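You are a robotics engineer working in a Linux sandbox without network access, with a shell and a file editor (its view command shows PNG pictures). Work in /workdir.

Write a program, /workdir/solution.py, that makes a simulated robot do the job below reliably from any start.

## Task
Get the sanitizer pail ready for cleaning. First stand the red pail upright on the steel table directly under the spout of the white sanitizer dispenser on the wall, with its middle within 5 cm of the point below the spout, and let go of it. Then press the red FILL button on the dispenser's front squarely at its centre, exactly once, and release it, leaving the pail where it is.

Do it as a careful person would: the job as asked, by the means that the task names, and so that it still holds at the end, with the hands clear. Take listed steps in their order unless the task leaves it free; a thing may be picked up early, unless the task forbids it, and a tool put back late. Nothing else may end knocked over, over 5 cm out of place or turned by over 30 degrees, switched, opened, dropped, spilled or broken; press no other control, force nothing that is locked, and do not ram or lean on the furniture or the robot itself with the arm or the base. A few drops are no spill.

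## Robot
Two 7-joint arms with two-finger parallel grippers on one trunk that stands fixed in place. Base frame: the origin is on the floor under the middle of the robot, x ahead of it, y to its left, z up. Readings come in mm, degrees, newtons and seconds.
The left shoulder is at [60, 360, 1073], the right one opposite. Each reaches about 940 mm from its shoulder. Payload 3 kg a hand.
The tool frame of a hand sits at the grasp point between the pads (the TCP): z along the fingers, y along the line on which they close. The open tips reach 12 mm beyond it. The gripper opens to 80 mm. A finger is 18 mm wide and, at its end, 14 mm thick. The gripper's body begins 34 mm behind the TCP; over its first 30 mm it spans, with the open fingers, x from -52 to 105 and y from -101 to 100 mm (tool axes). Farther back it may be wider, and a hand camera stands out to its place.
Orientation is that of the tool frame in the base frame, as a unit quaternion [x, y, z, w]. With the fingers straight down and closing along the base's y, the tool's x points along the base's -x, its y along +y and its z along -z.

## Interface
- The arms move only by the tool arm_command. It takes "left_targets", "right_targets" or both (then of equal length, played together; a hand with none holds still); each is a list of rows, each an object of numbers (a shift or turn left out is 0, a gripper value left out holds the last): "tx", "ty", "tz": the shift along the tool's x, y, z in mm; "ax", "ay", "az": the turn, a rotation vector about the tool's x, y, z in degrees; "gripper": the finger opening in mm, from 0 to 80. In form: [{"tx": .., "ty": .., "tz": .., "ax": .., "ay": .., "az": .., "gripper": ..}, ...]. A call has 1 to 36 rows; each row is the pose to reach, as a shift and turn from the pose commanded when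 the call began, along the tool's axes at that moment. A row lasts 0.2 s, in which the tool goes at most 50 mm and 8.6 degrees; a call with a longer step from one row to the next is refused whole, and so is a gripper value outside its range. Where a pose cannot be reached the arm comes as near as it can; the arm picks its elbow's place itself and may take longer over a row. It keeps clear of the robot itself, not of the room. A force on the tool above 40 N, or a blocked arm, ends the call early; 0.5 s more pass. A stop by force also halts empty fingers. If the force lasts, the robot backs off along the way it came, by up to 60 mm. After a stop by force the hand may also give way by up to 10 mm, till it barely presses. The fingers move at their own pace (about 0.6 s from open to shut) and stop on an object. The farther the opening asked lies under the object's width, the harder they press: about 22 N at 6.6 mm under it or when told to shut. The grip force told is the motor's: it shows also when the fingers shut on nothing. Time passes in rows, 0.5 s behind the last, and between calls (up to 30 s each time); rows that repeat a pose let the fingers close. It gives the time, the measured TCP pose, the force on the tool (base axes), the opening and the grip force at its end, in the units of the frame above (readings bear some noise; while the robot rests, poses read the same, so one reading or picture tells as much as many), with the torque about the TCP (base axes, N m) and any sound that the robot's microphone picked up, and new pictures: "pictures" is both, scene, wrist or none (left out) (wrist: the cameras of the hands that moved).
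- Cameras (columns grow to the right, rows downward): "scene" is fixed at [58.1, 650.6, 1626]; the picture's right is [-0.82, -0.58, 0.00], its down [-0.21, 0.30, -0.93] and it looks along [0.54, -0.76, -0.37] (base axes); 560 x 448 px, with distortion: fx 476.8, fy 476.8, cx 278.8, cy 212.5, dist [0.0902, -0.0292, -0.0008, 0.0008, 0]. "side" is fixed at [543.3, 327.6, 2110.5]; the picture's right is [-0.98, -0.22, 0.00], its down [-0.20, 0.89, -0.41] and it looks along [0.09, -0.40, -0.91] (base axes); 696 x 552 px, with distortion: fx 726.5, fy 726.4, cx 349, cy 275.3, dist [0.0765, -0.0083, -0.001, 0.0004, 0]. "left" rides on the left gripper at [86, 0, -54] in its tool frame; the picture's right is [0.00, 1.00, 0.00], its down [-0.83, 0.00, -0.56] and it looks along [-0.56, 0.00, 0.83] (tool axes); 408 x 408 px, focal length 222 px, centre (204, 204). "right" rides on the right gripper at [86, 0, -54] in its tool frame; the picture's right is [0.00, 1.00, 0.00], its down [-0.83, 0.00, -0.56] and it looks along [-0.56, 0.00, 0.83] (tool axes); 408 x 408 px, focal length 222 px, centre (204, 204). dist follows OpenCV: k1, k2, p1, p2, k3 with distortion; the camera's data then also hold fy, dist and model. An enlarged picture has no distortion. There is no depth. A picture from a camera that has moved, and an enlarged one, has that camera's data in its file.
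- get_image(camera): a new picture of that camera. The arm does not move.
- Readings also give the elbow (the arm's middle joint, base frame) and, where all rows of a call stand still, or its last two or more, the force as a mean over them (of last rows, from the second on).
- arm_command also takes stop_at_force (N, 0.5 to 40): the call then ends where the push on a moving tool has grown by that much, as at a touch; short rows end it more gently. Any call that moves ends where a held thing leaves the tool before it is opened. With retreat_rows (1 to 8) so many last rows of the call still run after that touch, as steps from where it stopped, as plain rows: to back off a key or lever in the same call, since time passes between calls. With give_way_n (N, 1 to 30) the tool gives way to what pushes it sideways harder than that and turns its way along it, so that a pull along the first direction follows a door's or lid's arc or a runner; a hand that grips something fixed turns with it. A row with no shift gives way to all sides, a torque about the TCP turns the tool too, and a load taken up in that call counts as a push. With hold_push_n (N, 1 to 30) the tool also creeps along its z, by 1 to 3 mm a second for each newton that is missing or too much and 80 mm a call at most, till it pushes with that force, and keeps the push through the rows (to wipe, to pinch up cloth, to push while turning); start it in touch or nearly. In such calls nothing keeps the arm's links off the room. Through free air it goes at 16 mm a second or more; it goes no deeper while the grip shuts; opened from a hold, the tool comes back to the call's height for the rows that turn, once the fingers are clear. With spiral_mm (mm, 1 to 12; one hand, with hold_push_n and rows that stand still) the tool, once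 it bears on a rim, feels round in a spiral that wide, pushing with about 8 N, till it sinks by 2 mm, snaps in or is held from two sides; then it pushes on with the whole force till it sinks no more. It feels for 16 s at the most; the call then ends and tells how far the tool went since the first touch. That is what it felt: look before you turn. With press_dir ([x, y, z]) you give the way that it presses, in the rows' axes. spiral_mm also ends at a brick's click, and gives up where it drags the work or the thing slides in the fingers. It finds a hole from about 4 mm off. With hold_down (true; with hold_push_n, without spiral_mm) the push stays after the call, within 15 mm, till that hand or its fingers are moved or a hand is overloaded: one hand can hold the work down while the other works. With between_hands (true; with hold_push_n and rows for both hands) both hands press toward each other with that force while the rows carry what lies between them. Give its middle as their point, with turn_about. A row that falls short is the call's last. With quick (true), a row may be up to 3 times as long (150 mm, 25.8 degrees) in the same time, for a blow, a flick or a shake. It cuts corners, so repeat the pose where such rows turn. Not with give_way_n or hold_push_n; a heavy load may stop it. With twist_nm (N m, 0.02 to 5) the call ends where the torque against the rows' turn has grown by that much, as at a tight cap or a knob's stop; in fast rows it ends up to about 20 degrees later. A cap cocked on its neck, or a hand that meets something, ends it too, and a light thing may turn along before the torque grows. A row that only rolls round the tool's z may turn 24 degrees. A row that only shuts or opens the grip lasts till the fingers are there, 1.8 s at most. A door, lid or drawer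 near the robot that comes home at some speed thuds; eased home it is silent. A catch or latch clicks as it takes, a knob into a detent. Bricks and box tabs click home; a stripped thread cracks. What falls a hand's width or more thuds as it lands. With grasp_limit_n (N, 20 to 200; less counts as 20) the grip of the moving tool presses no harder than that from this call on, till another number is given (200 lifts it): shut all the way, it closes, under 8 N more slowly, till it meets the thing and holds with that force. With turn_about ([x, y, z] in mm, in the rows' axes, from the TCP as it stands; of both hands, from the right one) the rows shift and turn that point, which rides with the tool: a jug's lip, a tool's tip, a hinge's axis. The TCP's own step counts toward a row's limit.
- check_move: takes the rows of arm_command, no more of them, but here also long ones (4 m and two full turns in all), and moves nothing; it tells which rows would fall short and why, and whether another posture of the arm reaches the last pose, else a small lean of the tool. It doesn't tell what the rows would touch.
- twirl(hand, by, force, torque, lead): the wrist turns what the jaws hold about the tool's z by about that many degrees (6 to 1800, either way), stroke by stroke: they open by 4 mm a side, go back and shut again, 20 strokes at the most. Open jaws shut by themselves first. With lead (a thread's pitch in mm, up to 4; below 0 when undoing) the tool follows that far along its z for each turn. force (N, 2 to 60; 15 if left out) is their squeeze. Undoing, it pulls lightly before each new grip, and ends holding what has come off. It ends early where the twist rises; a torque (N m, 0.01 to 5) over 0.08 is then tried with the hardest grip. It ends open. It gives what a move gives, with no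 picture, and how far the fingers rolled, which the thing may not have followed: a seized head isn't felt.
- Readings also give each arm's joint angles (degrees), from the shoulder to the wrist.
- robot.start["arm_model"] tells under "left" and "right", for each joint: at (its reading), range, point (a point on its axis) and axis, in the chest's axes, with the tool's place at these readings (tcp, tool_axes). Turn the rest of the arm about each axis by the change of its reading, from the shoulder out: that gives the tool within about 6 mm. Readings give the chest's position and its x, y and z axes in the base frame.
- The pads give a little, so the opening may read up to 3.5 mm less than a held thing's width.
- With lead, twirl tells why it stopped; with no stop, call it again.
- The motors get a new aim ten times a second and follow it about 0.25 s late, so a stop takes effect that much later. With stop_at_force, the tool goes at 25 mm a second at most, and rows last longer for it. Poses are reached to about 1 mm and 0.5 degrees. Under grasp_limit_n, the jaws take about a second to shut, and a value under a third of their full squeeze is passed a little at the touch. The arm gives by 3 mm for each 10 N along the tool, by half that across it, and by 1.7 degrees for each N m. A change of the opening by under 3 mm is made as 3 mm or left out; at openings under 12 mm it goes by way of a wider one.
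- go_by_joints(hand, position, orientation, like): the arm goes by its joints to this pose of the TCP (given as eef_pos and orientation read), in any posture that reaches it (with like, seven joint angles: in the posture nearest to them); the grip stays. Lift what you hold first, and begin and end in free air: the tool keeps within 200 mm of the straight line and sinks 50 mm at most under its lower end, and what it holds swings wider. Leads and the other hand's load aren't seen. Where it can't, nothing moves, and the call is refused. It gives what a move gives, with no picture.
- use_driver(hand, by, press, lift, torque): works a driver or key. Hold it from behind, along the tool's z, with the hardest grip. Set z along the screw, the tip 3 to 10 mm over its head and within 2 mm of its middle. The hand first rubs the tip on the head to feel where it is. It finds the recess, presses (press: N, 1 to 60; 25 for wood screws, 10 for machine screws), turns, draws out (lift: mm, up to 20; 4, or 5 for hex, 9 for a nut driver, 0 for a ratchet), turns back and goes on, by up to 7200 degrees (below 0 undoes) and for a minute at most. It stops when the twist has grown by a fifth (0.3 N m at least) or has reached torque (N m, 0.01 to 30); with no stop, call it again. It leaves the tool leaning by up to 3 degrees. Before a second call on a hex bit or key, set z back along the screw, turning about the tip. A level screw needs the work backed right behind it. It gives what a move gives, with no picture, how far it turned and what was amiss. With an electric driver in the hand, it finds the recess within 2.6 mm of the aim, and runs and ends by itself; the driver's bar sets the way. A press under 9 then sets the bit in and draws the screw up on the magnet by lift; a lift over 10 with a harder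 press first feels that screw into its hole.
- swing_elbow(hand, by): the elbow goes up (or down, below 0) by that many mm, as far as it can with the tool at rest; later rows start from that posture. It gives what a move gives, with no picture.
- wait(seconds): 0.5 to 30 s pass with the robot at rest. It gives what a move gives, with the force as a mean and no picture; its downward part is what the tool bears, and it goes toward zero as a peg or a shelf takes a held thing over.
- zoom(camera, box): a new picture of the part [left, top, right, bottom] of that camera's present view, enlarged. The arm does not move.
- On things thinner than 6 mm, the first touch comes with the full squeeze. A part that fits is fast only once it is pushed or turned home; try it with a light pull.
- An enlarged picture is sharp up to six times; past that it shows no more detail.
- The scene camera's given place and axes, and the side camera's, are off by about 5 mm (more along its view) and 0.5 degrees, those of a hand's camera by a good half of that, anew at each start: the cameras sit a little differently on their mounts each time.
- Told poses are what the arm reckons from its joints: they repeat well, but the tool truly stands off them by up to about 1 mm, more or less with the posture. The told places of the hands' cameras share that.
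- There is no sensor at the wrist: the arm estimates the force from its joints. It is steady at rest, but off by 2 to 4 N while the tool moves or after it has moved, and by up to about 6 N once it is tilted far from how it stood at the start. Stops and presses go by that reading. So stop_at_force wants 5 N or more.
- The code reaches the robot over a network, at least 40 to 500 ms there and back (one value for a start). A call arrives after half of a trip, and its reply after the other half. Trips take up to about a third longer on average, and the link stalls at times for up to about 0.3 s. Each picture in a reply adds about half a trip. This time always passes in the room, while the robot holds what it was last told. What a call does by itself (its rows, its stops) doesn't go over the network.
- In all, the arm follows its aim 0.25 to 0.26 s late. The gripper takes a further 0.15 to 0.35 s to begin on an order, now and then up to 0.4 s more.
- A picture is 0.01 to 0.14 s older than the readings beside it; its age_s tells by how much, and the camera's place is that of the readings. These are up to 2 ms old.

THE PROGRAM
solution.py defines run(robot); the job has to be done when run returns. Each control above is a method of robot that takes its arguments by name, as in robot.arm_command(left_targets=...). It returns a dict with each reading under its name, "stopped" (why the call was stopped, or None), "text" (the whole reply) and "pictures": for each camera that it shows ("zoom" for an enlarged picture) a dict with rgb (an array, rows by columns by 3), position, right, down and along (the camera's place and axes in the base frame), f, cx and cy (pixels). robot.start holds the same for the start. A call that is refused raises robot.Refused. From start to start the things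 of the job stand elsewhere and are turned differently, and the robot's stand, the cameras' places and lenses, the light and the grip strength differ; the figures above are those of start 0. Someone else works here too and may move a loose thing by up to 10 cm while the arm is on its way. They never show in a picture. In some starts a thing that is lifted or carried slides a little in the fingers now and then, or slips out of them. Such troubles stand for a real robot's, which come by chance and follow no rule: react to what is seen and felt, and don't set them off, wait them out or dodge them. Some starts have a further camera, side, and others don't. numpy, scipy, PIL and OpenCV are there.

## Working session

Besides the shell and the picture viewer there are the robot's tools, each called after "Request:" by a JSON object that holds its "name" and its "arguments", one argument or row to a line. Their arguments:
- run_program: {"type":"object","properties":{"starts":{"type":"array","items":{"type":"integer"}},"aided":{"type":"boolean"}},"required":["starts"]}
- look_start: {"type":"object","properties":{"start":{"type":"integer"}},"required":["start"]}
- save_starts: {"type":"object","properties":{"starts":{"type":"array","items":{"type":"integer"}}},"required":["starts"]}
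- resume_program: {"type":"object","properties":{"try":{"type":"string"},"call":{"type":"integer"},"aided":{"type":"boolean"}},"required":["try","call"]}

Start 0 reads:
clock: 0.0
left_eef_pos: [316.2, 113.6, 1498.8]
left_orientation: [0.0, 1.0, 0.001, -0.001]
left_ft_force: [0.0, 0.0, 0.0]
left_wrist_torque: [0.0, 0.0, 0.0]
left_width: 79.9
left_gripper_force: 0.0
left_joint angles: [35.8, -10.7, 6.0, 61.3, 1.4, 129.5, 42.6]
left_elbow: [73.0, 340.1, 1399.2]
right_eef_pos: [321.0, -98.2, 1469.6]
right_orientation: [0.0, 1.0, 0.0, 0.0]
right_ft_force: [0.0, 0.0, 0.0]
right_wrist_torque: [0.0, 0.0, 0.0]
right_width: 79.9
right_gripper_force: 0.1
right_joint angles: [26.3, -14.6, 13.3, 71.2, 3.9, 122.9, 41.3]
right_elbow: [50.0, -344.0, 1399.2]
chest position: [0.0, -0.2, 1072.7]
chest axes: [[1.0, 0.0002, 0.0], [-0.0002, 1.0, 0.0], [0.0, 0.0, 1.0]]
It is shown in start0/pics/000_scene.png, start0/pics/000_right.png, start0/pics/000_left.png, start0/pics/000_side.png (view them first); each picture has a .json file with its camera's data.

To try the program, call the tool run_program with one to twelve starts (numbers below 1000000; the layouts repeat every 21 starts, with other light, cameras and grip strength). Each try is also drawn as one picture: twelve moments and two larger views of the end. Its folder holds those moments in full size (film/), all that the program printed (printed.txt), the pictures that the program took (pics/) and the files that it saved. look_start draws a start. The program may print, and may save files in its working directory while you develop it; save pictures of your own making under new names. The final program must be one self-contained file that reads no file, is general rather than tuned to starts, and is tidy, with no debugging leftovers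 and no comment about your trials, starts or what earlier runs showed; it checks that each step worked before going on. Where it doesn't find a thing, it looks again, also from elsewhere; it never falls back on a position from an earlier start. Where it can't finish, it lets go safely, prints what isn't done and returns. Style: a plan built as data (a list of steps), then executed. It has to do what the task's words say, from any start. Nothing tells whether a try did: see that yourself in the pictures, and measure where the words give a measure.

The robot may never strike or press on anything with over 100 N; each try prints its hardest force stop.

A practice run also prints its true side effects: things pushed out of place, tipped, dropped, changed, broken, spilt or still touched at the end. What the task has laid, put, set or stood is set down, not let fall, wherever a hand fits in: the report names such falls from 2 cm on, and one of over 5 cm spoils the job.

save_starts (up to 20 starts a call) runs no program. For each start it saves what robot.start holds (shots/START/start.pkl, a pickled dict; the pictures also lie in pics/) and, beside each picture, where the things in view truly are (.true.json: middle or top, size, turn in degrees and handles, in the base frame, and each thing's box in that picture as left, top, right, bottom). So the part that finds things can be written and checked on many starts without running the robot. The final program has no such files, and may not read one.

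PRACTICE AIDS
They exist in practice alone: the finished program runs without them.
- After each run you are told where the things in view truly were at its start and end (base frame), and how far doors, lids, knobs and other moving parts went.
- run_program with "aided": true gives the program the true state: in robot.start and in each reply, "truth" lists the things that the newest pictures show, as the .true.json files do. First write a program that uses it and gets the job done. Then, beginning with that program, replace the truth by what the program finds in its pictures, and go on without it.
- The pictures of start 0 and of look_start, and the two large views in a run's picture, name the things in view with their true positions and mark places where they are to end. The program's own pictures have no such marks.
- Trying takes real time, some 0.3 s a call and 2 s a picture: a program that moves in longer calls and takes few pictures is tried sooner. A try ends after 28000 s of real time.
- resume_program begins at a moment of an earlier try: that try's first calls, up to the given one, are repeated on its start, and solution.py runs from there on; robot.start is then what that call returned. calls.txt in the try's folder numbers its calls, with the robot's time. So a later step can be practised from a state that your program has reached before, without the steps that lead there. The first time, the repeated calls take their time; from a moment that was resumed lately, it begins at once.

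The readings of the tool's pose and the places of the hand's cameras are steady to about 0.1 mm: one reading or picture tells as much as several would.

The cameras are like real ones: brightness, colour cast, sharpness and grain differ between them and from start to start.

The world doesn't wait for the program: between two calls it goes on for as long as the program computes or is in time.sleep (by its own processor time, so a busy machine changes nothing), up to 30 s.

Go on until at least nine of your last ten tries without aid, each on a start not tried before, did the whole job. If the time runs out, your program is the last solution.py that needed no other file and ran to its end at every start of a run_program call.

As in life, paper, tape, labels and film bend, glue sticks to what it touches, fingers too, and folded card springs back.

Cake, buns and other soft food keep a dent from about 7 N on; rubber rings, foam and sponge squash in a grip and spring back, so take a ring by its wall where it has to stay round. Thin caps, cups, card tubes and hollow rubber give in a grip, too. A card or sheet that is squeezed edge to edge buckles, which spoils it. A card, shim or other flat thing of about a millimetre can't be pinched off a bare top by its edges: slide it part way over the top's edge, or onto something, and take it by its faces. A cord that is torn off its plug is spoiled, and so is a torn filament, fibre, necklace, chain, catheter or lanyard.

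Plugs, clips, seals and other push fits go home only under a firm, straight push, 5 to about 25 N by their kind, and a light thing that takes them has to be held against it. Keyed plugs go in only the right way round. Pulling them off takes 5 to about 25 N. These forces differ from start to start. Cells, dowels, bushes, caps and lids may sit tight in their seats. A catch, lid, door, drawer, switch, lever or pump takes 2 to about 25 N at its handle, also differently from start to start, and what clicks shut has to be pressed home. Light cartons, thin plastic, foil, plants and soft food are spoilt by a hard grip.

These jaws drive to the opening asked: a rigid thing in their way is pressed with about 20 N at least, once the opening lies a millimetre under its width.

```bash
cd /workdir; ls -laR . | head -50; cat start0/pics/*.json
```

```text
.:
total 16
drwxr-xr-x  4 agent agent 4096 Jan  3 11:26 .
drwxr-xr-x 22 root  root  4096 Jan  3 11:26 ..
drwxr-xr-x  2 agent agent 4096 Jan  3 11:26 pics
drwxr-xr-x  3 agent agent 4096 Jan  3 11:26 start0

./pics:
total 8
drwxr-xr-x 2 agent agent 4096 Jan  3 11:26 .
drwxr-xr-x 4 agent agent 4096 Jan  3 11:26 ..

./start0:
total 12
drwxr-xr-x 3 agent agent 4096 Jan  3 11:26 .
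drwxr-xr-x 4 agent agent 4096 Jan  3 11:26 ..
drwxr-xr-x 2 agent agent 4096 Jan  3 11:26 pics

./start0/pics:
total 1256
drwxr-xr-x 2 agent agent   4096 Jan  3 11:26 .
drwxr-xr-x 3 agent agent   4096 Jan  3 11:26 ..
-rw-r--r-- 1 agent agent    192 Jan  1  1970 000_left.json
-rw-r--r-- 1 agent agent 243207 Jan  1  1970 000_left.png
-rw-r--r-- 1 agent agent    193 Jan  1  1970 000_right.json
-rw-r--r-- 1 agent agent 237188 Jan  1  1970 000_right.png
-rw-r--r-- 1 agent agent    273 Jan  1  1970 000_scene.json
-rw-r--r-- 1 agent agent 314647 Jan  1  1970 000_scene.png
-rw-r--r-- 1 agent agent    275 Jan  1  1970 000_side.json
-rw-r--r-- 1 agent agent 461811 Jan  1  1970 000_side.png
{"position": [229.9, 113.2, 1554.0], "right": [-0.0017, 1.0, 0.0028], "down": [0.827, -0.0001, 0.5622], "along": [0.5622, 0.0032, -0.827], "f": 222.3, "cx": 204.0, "cy": 204.0, "age_s": 0.096}{"position": [234.8, -98.0, 1523.6], "right": [-0.0019, 1.0, 0.0004], "down": [0.8265, 0.0013, 0.5629], "along": [0.5629, 0.0014, -0.8265], "f": 222.3, "cx": 204.0, "cy": 204.0, "age_s": 0.079}{"position": [58.1, 650.6, 1626.0], "right": [-0.817, -0.5767, 0.0], "down": [-0.2115, 0.2996, -0.9303], "along": [0.5365, -0.7601, -0.3667], "f": 476.8, "cx": 278.8, "cy": 212.5, "fy": 476.8, "dist": [0.0902, -0.0292, -0.0008, 0.0008, 0], "model": "radial", "age_s": 0.08}{"position": [543.3, 327.6, 2110.5], "right": [-0.9763, -0.2164, 0.0], "down": [-0.1978, 0.8925, -0.4054], "along": [0.0877, -0.3958, -0.9141], "f": 726.5, "cx": 349.0, "cy": 275.3, "fy": 726.4, "dist": [0.0765, -0.0083, -0.001, 0.0004, 0], "model": "radial", "age_s": 0.094}
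```

View /workdir/start0/pics/000_scene.png

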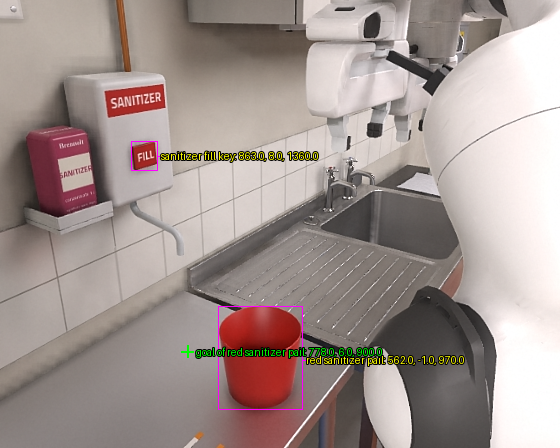

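View /workdir/start0/pics/000_side.png

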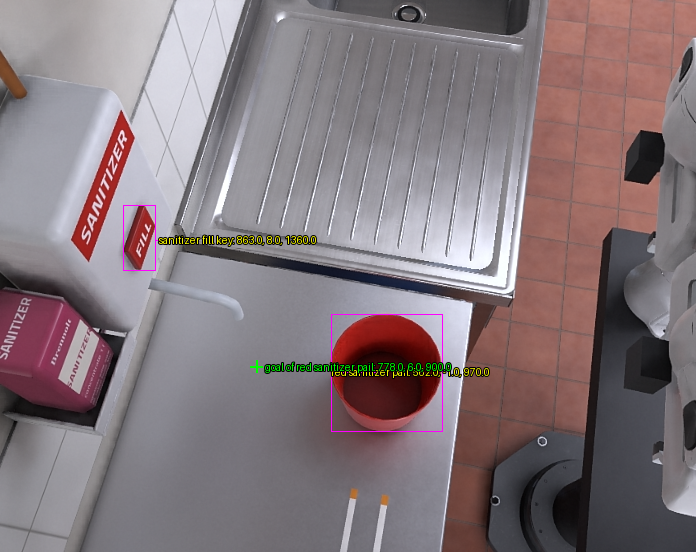

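View /workdir/start0/pics/000_left.png

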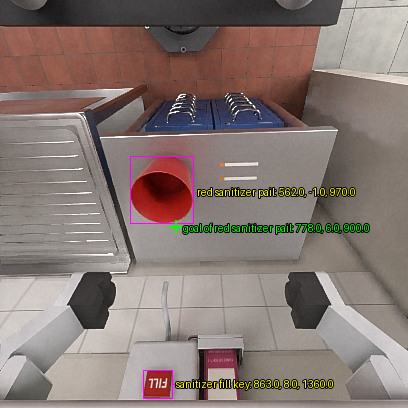

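View /workdir/start0/pics/000_right.png

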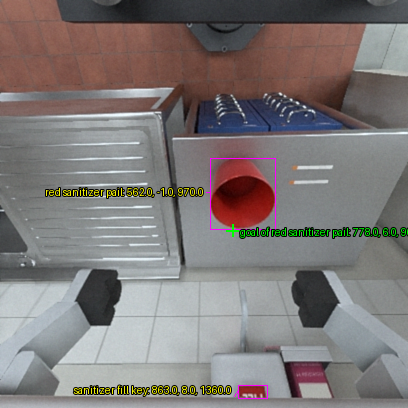

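Request:
{"name": "save_starts", "arguments": {
  "starts": [0,1,2,3,4,5,6,7,8,9,10,11,12,13,14,15,16,17,18,19]
}}

```text
shots/0: start.pkl, pics/000_scene.true.json, pics/000_right.true.json, pics/000_left.true.json, pics/000_side.true.json
shots/1: start.pkl, pics/000_scene.true.json, pics/000_right.true.json, pics/000_left.true.json, pics/000_side.true.json
shots/2: start.pkl, pics/000_scene.true.json, pics/000_right.true.json, pics/000_left.true.json, pics/000_side.true.json
shots/3: start.pkl, pics/000_scene.true.json, pics/000_right.true.json, pics/000_left.true.json, pics/000_side.true.json
shots/4: start.pkl, pics/000_scene.true.json, pics/000_right.true.json, pics/000_left.true.json, pics/000_side.true.json
shots/5: start.pkl, pics/000_scene.true.json, pics/000_right.true.json, pics/000_left.true.json, pics/000_side.true.json
shots/6: start.pkl, pics/000_scene.true.json, pics/000_right.true.json, pics/000_left.true.json, pics/000_side.true.json
shots/7: start.pkl, pics/000_scene.true.json, pics/000_right.true.json, pics/000_left.true.json, pics/000_side.true.json
shots/8: start.pkl, pics/000_scene.true.json, pics/000_right.true.json, pics/000_left.true.json, pics/000_side.true.json
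shots/9: start.pkl, pics/000_scene.true.json, pics/000_right.true.json, pics/000_left.true.json, pics/000_side.true.json
shots/10: start.pkl, pics/000_scene.true.json, pics/000_right.true.json, pics/000_left.true.json, pics/000_side.true.json
shots/11: start.pkl, pics/000_scene.true.json, pics/000_right.true.json, pics/000_left.true.json, pics/000_side.true.json
shots/12: start.pkl, pics/000_scene.true.json, pics/000_right.true.json, pics/000_left.true.json, pics/000_side.true.json
shots/13: start.pkl, pics/000_scene.true.json, pics/000_right.true.json, pics/000_left.true.json, pics/000_side.true.json
shots/14: start.pkl, pics/000_scene.true.json, pics/000_right.true.json, pics/000_left.true.json, pics/000_side.true.json
shots/15: start.pkl, pics/000_scene.true.json, pics/000_right.true.json, pics/000_left.true.json, pics/000_side.true.json
shots/16: start.pkl, pics/000_scene.true.json, pics/000_right.true.json, pics/000_left.true.json, pics/000_side.true.json
shots/17: start.pkl, pics/000_scene.true.json, pics/000_right.true.json, pics/000_left.true.json, pics/000_side.true.json
shots/18: start.pkl, pics/000_scene.true.json, pics/000_right.true.json, pics/000_left.true.json, pics/000_side.true.json
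shots/19: start.pkl, pics/000_scene.true.json, pics/000_right.true.json, pics/000_left.true.json, pics/000_side.true.json
```

```bash
cd /workdir; nproc; free -g; python3 -c "import cv2,scipy,numpy;print(cv2.__version__,scipy.__version__,numpy.__version__)"; python3 --version; pip list 2>/dev/null | head -50
```

```text
2
               total        used        free      shared  buff/cache   available
Mem:               3           0           3           0           0           3
Swap:              0           0           0
4.12.0 1.16.1 2.3.5
Python 3.13.15
```

Request:
{"name": "save_starts", "arguments": {
  "starts": [20,21,22,23,24,25,26,27,28,29,30,31,32,33,34,35,36,37,38,39]
}}

```text
shots/20: start.pkl, pics/000_scene.true.json, pics/000_right.true.json, pics/000_left.true.json, pics/000_side.true.json
shots/21: start.pkl, pics/000_scene.true.json, pics/000_right.true.json, pics/000_left.true.json, pics/000_side.true.json
shots/22: start.pkl, pics/000_scene.true.json, pics/000_right.true.json, pics/000_left.true.json, pics/000_side.true.json
shots/23: start.pkl, pics/000_scene.true.json, pics/000_right.true.json, pics/000_left.true.json, pics/000_side.true.json
shots/24: start.pkl, pics/000_scene.true.json, pics/000_right.true.json, pics/000_left.true.json, pics/000_side.true.json
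shots/25: start.pkl, pics/000_scene.true.json, pics/000_right.true.json, pics/000_left.true.json, pics/000_side.true.json
shots/26: start.pkl, pics/000_scene.true.json, pics/000_right.true.json, pics/000_left.true.json, pics/000_side.true.json
shots/27: start.pkl, pics/000_scene.true.json, pics/000_right.true.json, pics/000_left.true.json, pics/000_side.true.json
shots/28: start.pkl, pics/000_scene.true.json, pics/000_right.true.json, pics/000_left.true.json, pics/000_side.true.json
shots/29: start.pkl, pics/000_scene.true.json, pics/000_right.true.json, pics/000_left.true.json, pics/000_side.true.json
shots/30: start.pkl, pics/000_scene.true.json, pics/000_right.true.json, pics/000_left.true.json, pics/000_side.true.json
shots/31: start.pkl, pics/000_scene.true.json, pics/000_right.true.json, pics/000_left.true.json, pics/000_side.true.json
shots/32: start.pkl, pics/000_scene.true.json, pics/000_right.true.json, pics/000_left.true.json, pics/000_side.true.json
shots/33: start.pkl, pics/000_scene.true.json, pics/000_right.true.json, pics/000_left.true.json, pics/000_side.true.json
shots/34: start.pkl, pics/000_scene.true.json, pics/000_right.true.json, pics/000_left.true.json, pics/000_side.true.json
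shots/35: start.pkl, pics/000_scene.true.json, pics/000_right.true.json, pics/000_left.true.json, pics/000_side.true.json
shots/36: start.pkl, pics/000_scene.true.json, pics/000_right.true.json, pics/000_left.true.json, pics/000_side.true.json
shots/37: start.pkl, pics/000_scene.true.json, pics/000_right.true.json, pics/000_left.true.json, pics/000_side.true.json
shots/38: start.pkl, pics/000_scene.true.json, pics/000_right.true.json, pics/000_left.true.json, pics/000_side.true.json
shots/39: start.pkl, pics/000_scene.true.json, pics/000_right.true.json, pics/000_left.true.json, pics/000_side.true.json
```

```bash
cd /workdir; ls shots/0 shots/0/pics; cat shots/0/pics/*.true.json; python3 -c "
import pickle
d=pickle.load(open('shots/0/start.pkl','rb'))
for k,v in d.items():
    if k=='pictures':
        for c,p in v.items(): print(c,{a:(b if a!='rgb' else b.shape) for a,b in p.items()})
    else: print(k,repr(v))
"
```

```text
shots/0:
pics
start.pkl

shots/0/pics:
000_left.json
000_left.png
000_left.true.json
000_right.json
000_right.png
000_right.true.json
000_scene.json
000_scene.png
000_scene.true.json
000_side.json
000_side.png
000_side.true.json
{"time_s": 0.0, "things": [{"name": "red sanitizer pail", "centre": [562.0, -1.0, 970.0], "size": [170.0, 170.0, 140.0], "yaw": 176.0, "tilt": 0, "foot_top_z": [900.0, 1040.0], "box": [130, 156, 193, 223]}, {"name": "sanitizer fill point", "top": [778.0, 6.0, 900.0], "size": [200.0, 200.0], "yaw": 92.0}, {"name": "sanitizer fill key", "centre": [863.0, 8.0, 1360.0], "handles": [[859.0, 8.0, 1360.0]], "moves": "slides", "axis": [1.0, 0.03, 0.0], "now": -0.0, "shut_open": [0.0, 4.0], "box": [143, 370, 172, 398]}]}{"time_s": 0.0, "things": [{"name": "red sanitizer pail", "centre": [562.0, -1.0, 970.0], "size": [170.0, 170.0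, 140.0], "yaw": 176.0, "tilt": 0, "foot_top_z": [900.0, 1040.0], "box": [210, 158, 275, 229]}, {"name": "sanitizer fill point", "top": [778.0, 6.0, 900.0], "size": [200.0, 200.0], "yaw": 92.0}, {"name": "sanitizer fill key", "centre": [863.0, 8.0, 1360.0], "handles": [[859.0, 8.0, 1360.0]], "moves": "slides", "axis": [1.0, 0.03, 0.0], "now": -0.0, "shut_open": [0.0, 4.0], "box": [238, 385, 267, 398]}]}{"time_s": 0.0, "things": [{"name": "red sanitizer pail", "centre": [562.0, -1.0, 970.0], "size": [170.0, 170.0, 140.0], "yaw": 176.0, "tilt": 0, "foot_top_z": [900.0, 1040.0], "box": [218, 306, 302, 409]}, {"name": "sanitizer fill point", "top": [778.0, 6.0, 900.0], "size": [200.0, 200.0], "yaw": 92.0}, {"name": "sanitizer fill key", "centre": [863.0, 8.0, 1360.0], "handles": [[859.0, 8.0, 1360.0]], "moves": "slides", "axis": [1.0, 0.03, 0.0], "now": -0.0, "shut_open": [0.0, 4.0], "box": [131, 141, 157, 170]}]}{"time_s": 0.0, "things": [{"name": "red sanitizer pail", "centre": [562.0, -1.0, 970.0], "size": [170.0, 170.0, 140.0], "yaw": 176.0, "tilt": 0, "foot_top_z": [900.0, 1040.0], "box": [331, 314, 442, 431]}, {"name": "sanitizer fill point", "top": [778.0, 6.0, 900.0], "size": [200.0, 200.0], "yaw": 92.0}, {"name": "sanitizer fill key", "centre": [863.0, 8.0, 1360.0], "handles": [[859.0, 8.0, 1360.0]], "moves": "slides", "axis": [1.0, 0.03, 0.0], "now": -0.0, "shut_open": [0.0, 4.0], "box": [123, 205, 155, 270]}]}stopped None
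text 'clock: 0.0\nleft_eef_pos: [316.2, 113.6, 1498.8]\nleft_orientation: [0.0, 1.0, 0.001, -0.001]\nleft_ft_force: [0.0, 0.0, 0.0]\nleft_wrist_torque: [0.0, 0.0, 0.0]\nleft_width: 79.9\nleft_gripper_force: 0.0\nleft_joint angles: [35.8, -10.7, 6.0, 61.3, 1.4, 129.5, 42.6]\nleft_elbow: [73.0, 340.1, 1399.2]\nright_eef_pos: [321.0, -98.2, 1469.6]\nright_orientation: [0.0, 1.0, 0.0, 0.0]\nright_ft_force: [0.0, 0.0, 0.0]\nright_wrist_torque: [0.0, 0.0, 0.0]\nright_width: 79.9\nright_gripper_force: 0.1\nright_joint angles: [26.3, -14.6, 13.3, 71.2, 3.9, 122.9, 41.3]\nright_elbow: [50.0, -344.0, 1399.2]\nchest position: [0.0, -0.2, 1072.7]\nchest axes: [[1.0, 0.0002, 0.0], [-0.0002, 1.0, 0.0], [0.0, 0.0, 1.0]]'
clock 0.0
left_eef_pos [316.2, 113.6, 1498.8]
left_orientation [0.0, 1.0, 0.001, -0.001]
left_ft_force [0.0, 0.0, 0.0]
left_wrist_torque [0.0, 0.0, 0.0]
left_width 79.9
left_gripper_force 0.0
left_joint angles [35.8, -10.7, 6.0, 61.3, 1.4, 129.5, 42.6]
left_elbow [73.0, 340.1, 1399.2]
right_eef_pos [321.0, -98.2, 1469.6]
right_orientation [0.0, 1.0, 0.0, 0.0]
right_ft_force [0.0, 0.0, 0.0]
right_wrist_torque [0.0, 0.0, 0.0]
right_width 79.9
right_gripper_force 0.1
right_joint angles [26.3, -14.6, 13.3, 71.2, 3.9, 122.9, 41.3]
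right_elbow [50.0, -344.0, 1399.2]
chest position [0.0, -0.2, 1072.7]
chest axes [[1.0, 0.0002, 0.0], [-0.0002, 1.0, 0.0], [0.0, 0.0, 1.0]]
scene {'position': array([  58.1,  650.6, 1626. ]), 'right': array([-0.817 , -0.5767,  0.    ]), 'down': array([-0.2115,  0.2996, -0.9303]), 'along': array([ 0.5365, -0.7601, -0.3667]), 'f': 476.8, 'cx': 278.8, 'cy': 212.5, 'fy': 476.8, 'dist': array([ 0.0902, -0.0292, -0.0008,  0.0008,  0.    ]), 'model': 'radial', 'age_s': 0.08, 'rgb': (448, 560, 3)}
right {'position': array([ 234.8,  -98. , 1523.6]), 'right': array([-1.9e-03,  1.0e+00,  4.0e-04]), 'down': array([0.8265, 0.0013, 0.5629]), 'along': array([ 0.5629,  0.0014, -0.8265]), 'f': 222.3, 'cx': 204.0, 'cy': 204.0, 'age_s': 0.079, 'rgb': (408, 408, 3)}
left {'position': array([ 229.9,  113.2, 1554. ]), 'right': array([-0.0017,  1.    ,  0.0028]), 'down': array([ 8.270e-01, -1.000e-04,  5.622e-01]), 'along': array([ 0.5622,  0.0032, -0.827 ]), 'f': 222.3, 'cx': 204.0, 'cy': 204.0, 'age_s': 0.096, 'rgb': (408, 408, 3)}
side {'position': array([ 543.3,  327.6, 2110.5]), 'right': array([-0.9763, -0.2164,  0.    ]), 'down': array([-0.1978,  0.8925, -0.4054]), 'along': array([ 0.0877, -0.3958, -0.9141]), 'f': 726.5, 'cx': 349.0, 'cy': 275.3, 'fy': 726.4, 'dist': array([ 0.0765, -0.0083, -0.001 ,  0.0004,  0.    ]), 'model': 'radial', 'age_s': 0.094, 'rgb': (552, 696, 3)}
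arm_model {'left': {'at': [35.84, -10.68, 6.0, 61.29, 1.36, 129.45, 42.61], 'range': [[-164.0, 164.0], [-99.0, 99.0], [-164.0, 164.0], [6.0, 174.0], [-164.0, 164.0], [-33.0, 179.0], [-209.0, 119.0]], 'point': [[60.0, 360.0, 0.0], [60.0, 360.0, 0.0], [12.5, 394.3, 310.5], [72.8, 340.1, 325.7], [251.5, 172.7, 632.9], [251.5, 172.7, 632.9], [316.1, 113.4, 525.7]], 'axis': [[0.0, 0.0, -1.0], [0.5855, 0.8106, 0.0], [0.1502, -0.1085, -0.9827], [0.6656, 0.746, 0.0194], [-0.5689, 0.5241, -0.6337], [0.677, 0.736, 0.001], [0.001, -0.0022, 1.0]], 'slides': [False, False, False, False, False, False, False], 'tcp': [316.0, 113.6, 425.7], 'tool_axes': [[-1.0, 0.0, 0.001], [0.0, 1.0, 0.0022], [-0.001, 0.0022, -1.0]]}, 'right': {'at': [26.29, -14.56, 13.26, 71.23, 3.93, 122.9, 41.26], 'range': [[-164.0, 164.0], [-99.0, 99.0], [-164.0, 164.0], [6.0, 174.0], [-164.0, 164.0], [-33.0, 179.0], [-209.0, 119.0]], 'point': [[60.0, -360.0, 0.0], [60.0, -360.0, 0.0], [-11.2, -395.2, 305.9], [50.1, -343.8, 326.0], [255.1, -156.3, 603.7], [255.1, -156.3, 603.7], [321.2, -98.3, 496.7]], 'axis': [[0.0, 0.0, 1.0], [-0.4428, 0.8966, 0.0], [-0.2254, -0.1113, 0.9679], [-0.63, 0.7744, -0.0576], [0.6311, 0.5539, 0.5431], [-0.6596, 0.7516, -0.0001], [0.0, -0.0002, -1.0]], 'slides': [False, False, False, False, False, False, False], 'tcp': [321.2, -98.3, 396.7], 'tool_axes': [[-1.0, -0.0002, 0.0], [-0.0002, 1.0, -0.0002], [0.0, -0.0002, -1.0]]}}
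```

```bash
cd /workdir; mkdir -p dev; cat > dev/tab.py <<'E'
import pickle,json,glob,numpy as np
for s in range(40):
    d=pickle.load(open(f'shots/{s}/start.pkl','rb'))
    th={}
    for f in glob.glob(f'shots/{s}/pics/*.true.json'):
        for t in json.load(open(f))['things']: th[t['name']]=t
    p=th.get('red sanitizer pail');g=th.get('sanitizer fill point');k=th.get('sanitizer fill key')
    print(s,[c for c in d if c in('side',)],p and (p['centre'],p['size']),g and (g['top'],g['yaw']),k and (k['handles'],k['axis']),[n for n in th if n not in('red sanitizer pail','sanitizer fill point','sanitizer fill key')], np.round(d['scene']['position']), np.round(d['left_eef_pos']), np.round(d['right_eef_pos']),d['chest position'])
E
python3 dev/tab.py
cat > dev/mont.py <<'E'
import pickle,sys,numpy as np,cv2
cam=sys.argv[1]; ss=list(range(int(sys.argv[2]),int(sys.argv[3]))); n=int(sys.argv[4])
ims=[]
for s in ss:
    d=pickle.load(open(f'shots/{s}/start.pkl','rb'))
    im=d[cam]['rgb'][...,::-1].copy() if cam in d else np.zeros((10,10,3),np.uint8)
    im=cv2.resize(im,(408,408) if cam in('left','right') else (500,400))
    cv2.putText(im,str(s),(5,25),0,0.8,(0,255,255),2); ims.append(im)
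while len(ims)%n: ims.append(ims[0]*0)
cv2.imwrite(sys.argv[5],np.vstack([np.hstack(ims[i:i+n]) for i in range(0,len(ims),n)]))
E
python3 dev/mont.py scene 0 12 4 dev/m1.png;python3 dev/mont.py scene 12 24 4 dev/m2.png; python3 dev/mont.py left 0 12 4 dev/m3.png; python3 dev/mont.py right 12 24 4 dev/m4.png
```

```text
Traceback (most recent call last):
  File "/workdir/dev/tab.py", line 8, in <module>
    print(s,[c for c in d if c in('side',)],p and (p['centre'],p['size']),g and (g['top'],g['yaw']),k and (k['handles'],k['axis']),[n for n in th if n not in('red sanitizer pail','sanitizer fill point','sanitizer fill key')], np.round(d['scene']['position']), np.round(d['left_eef_pos']), np.round(d['right_eef_pos']),d['chest position'])
                                                                                                                                                                                                                                           ~^^^^^^^^^
KeyError: 'scene'
```

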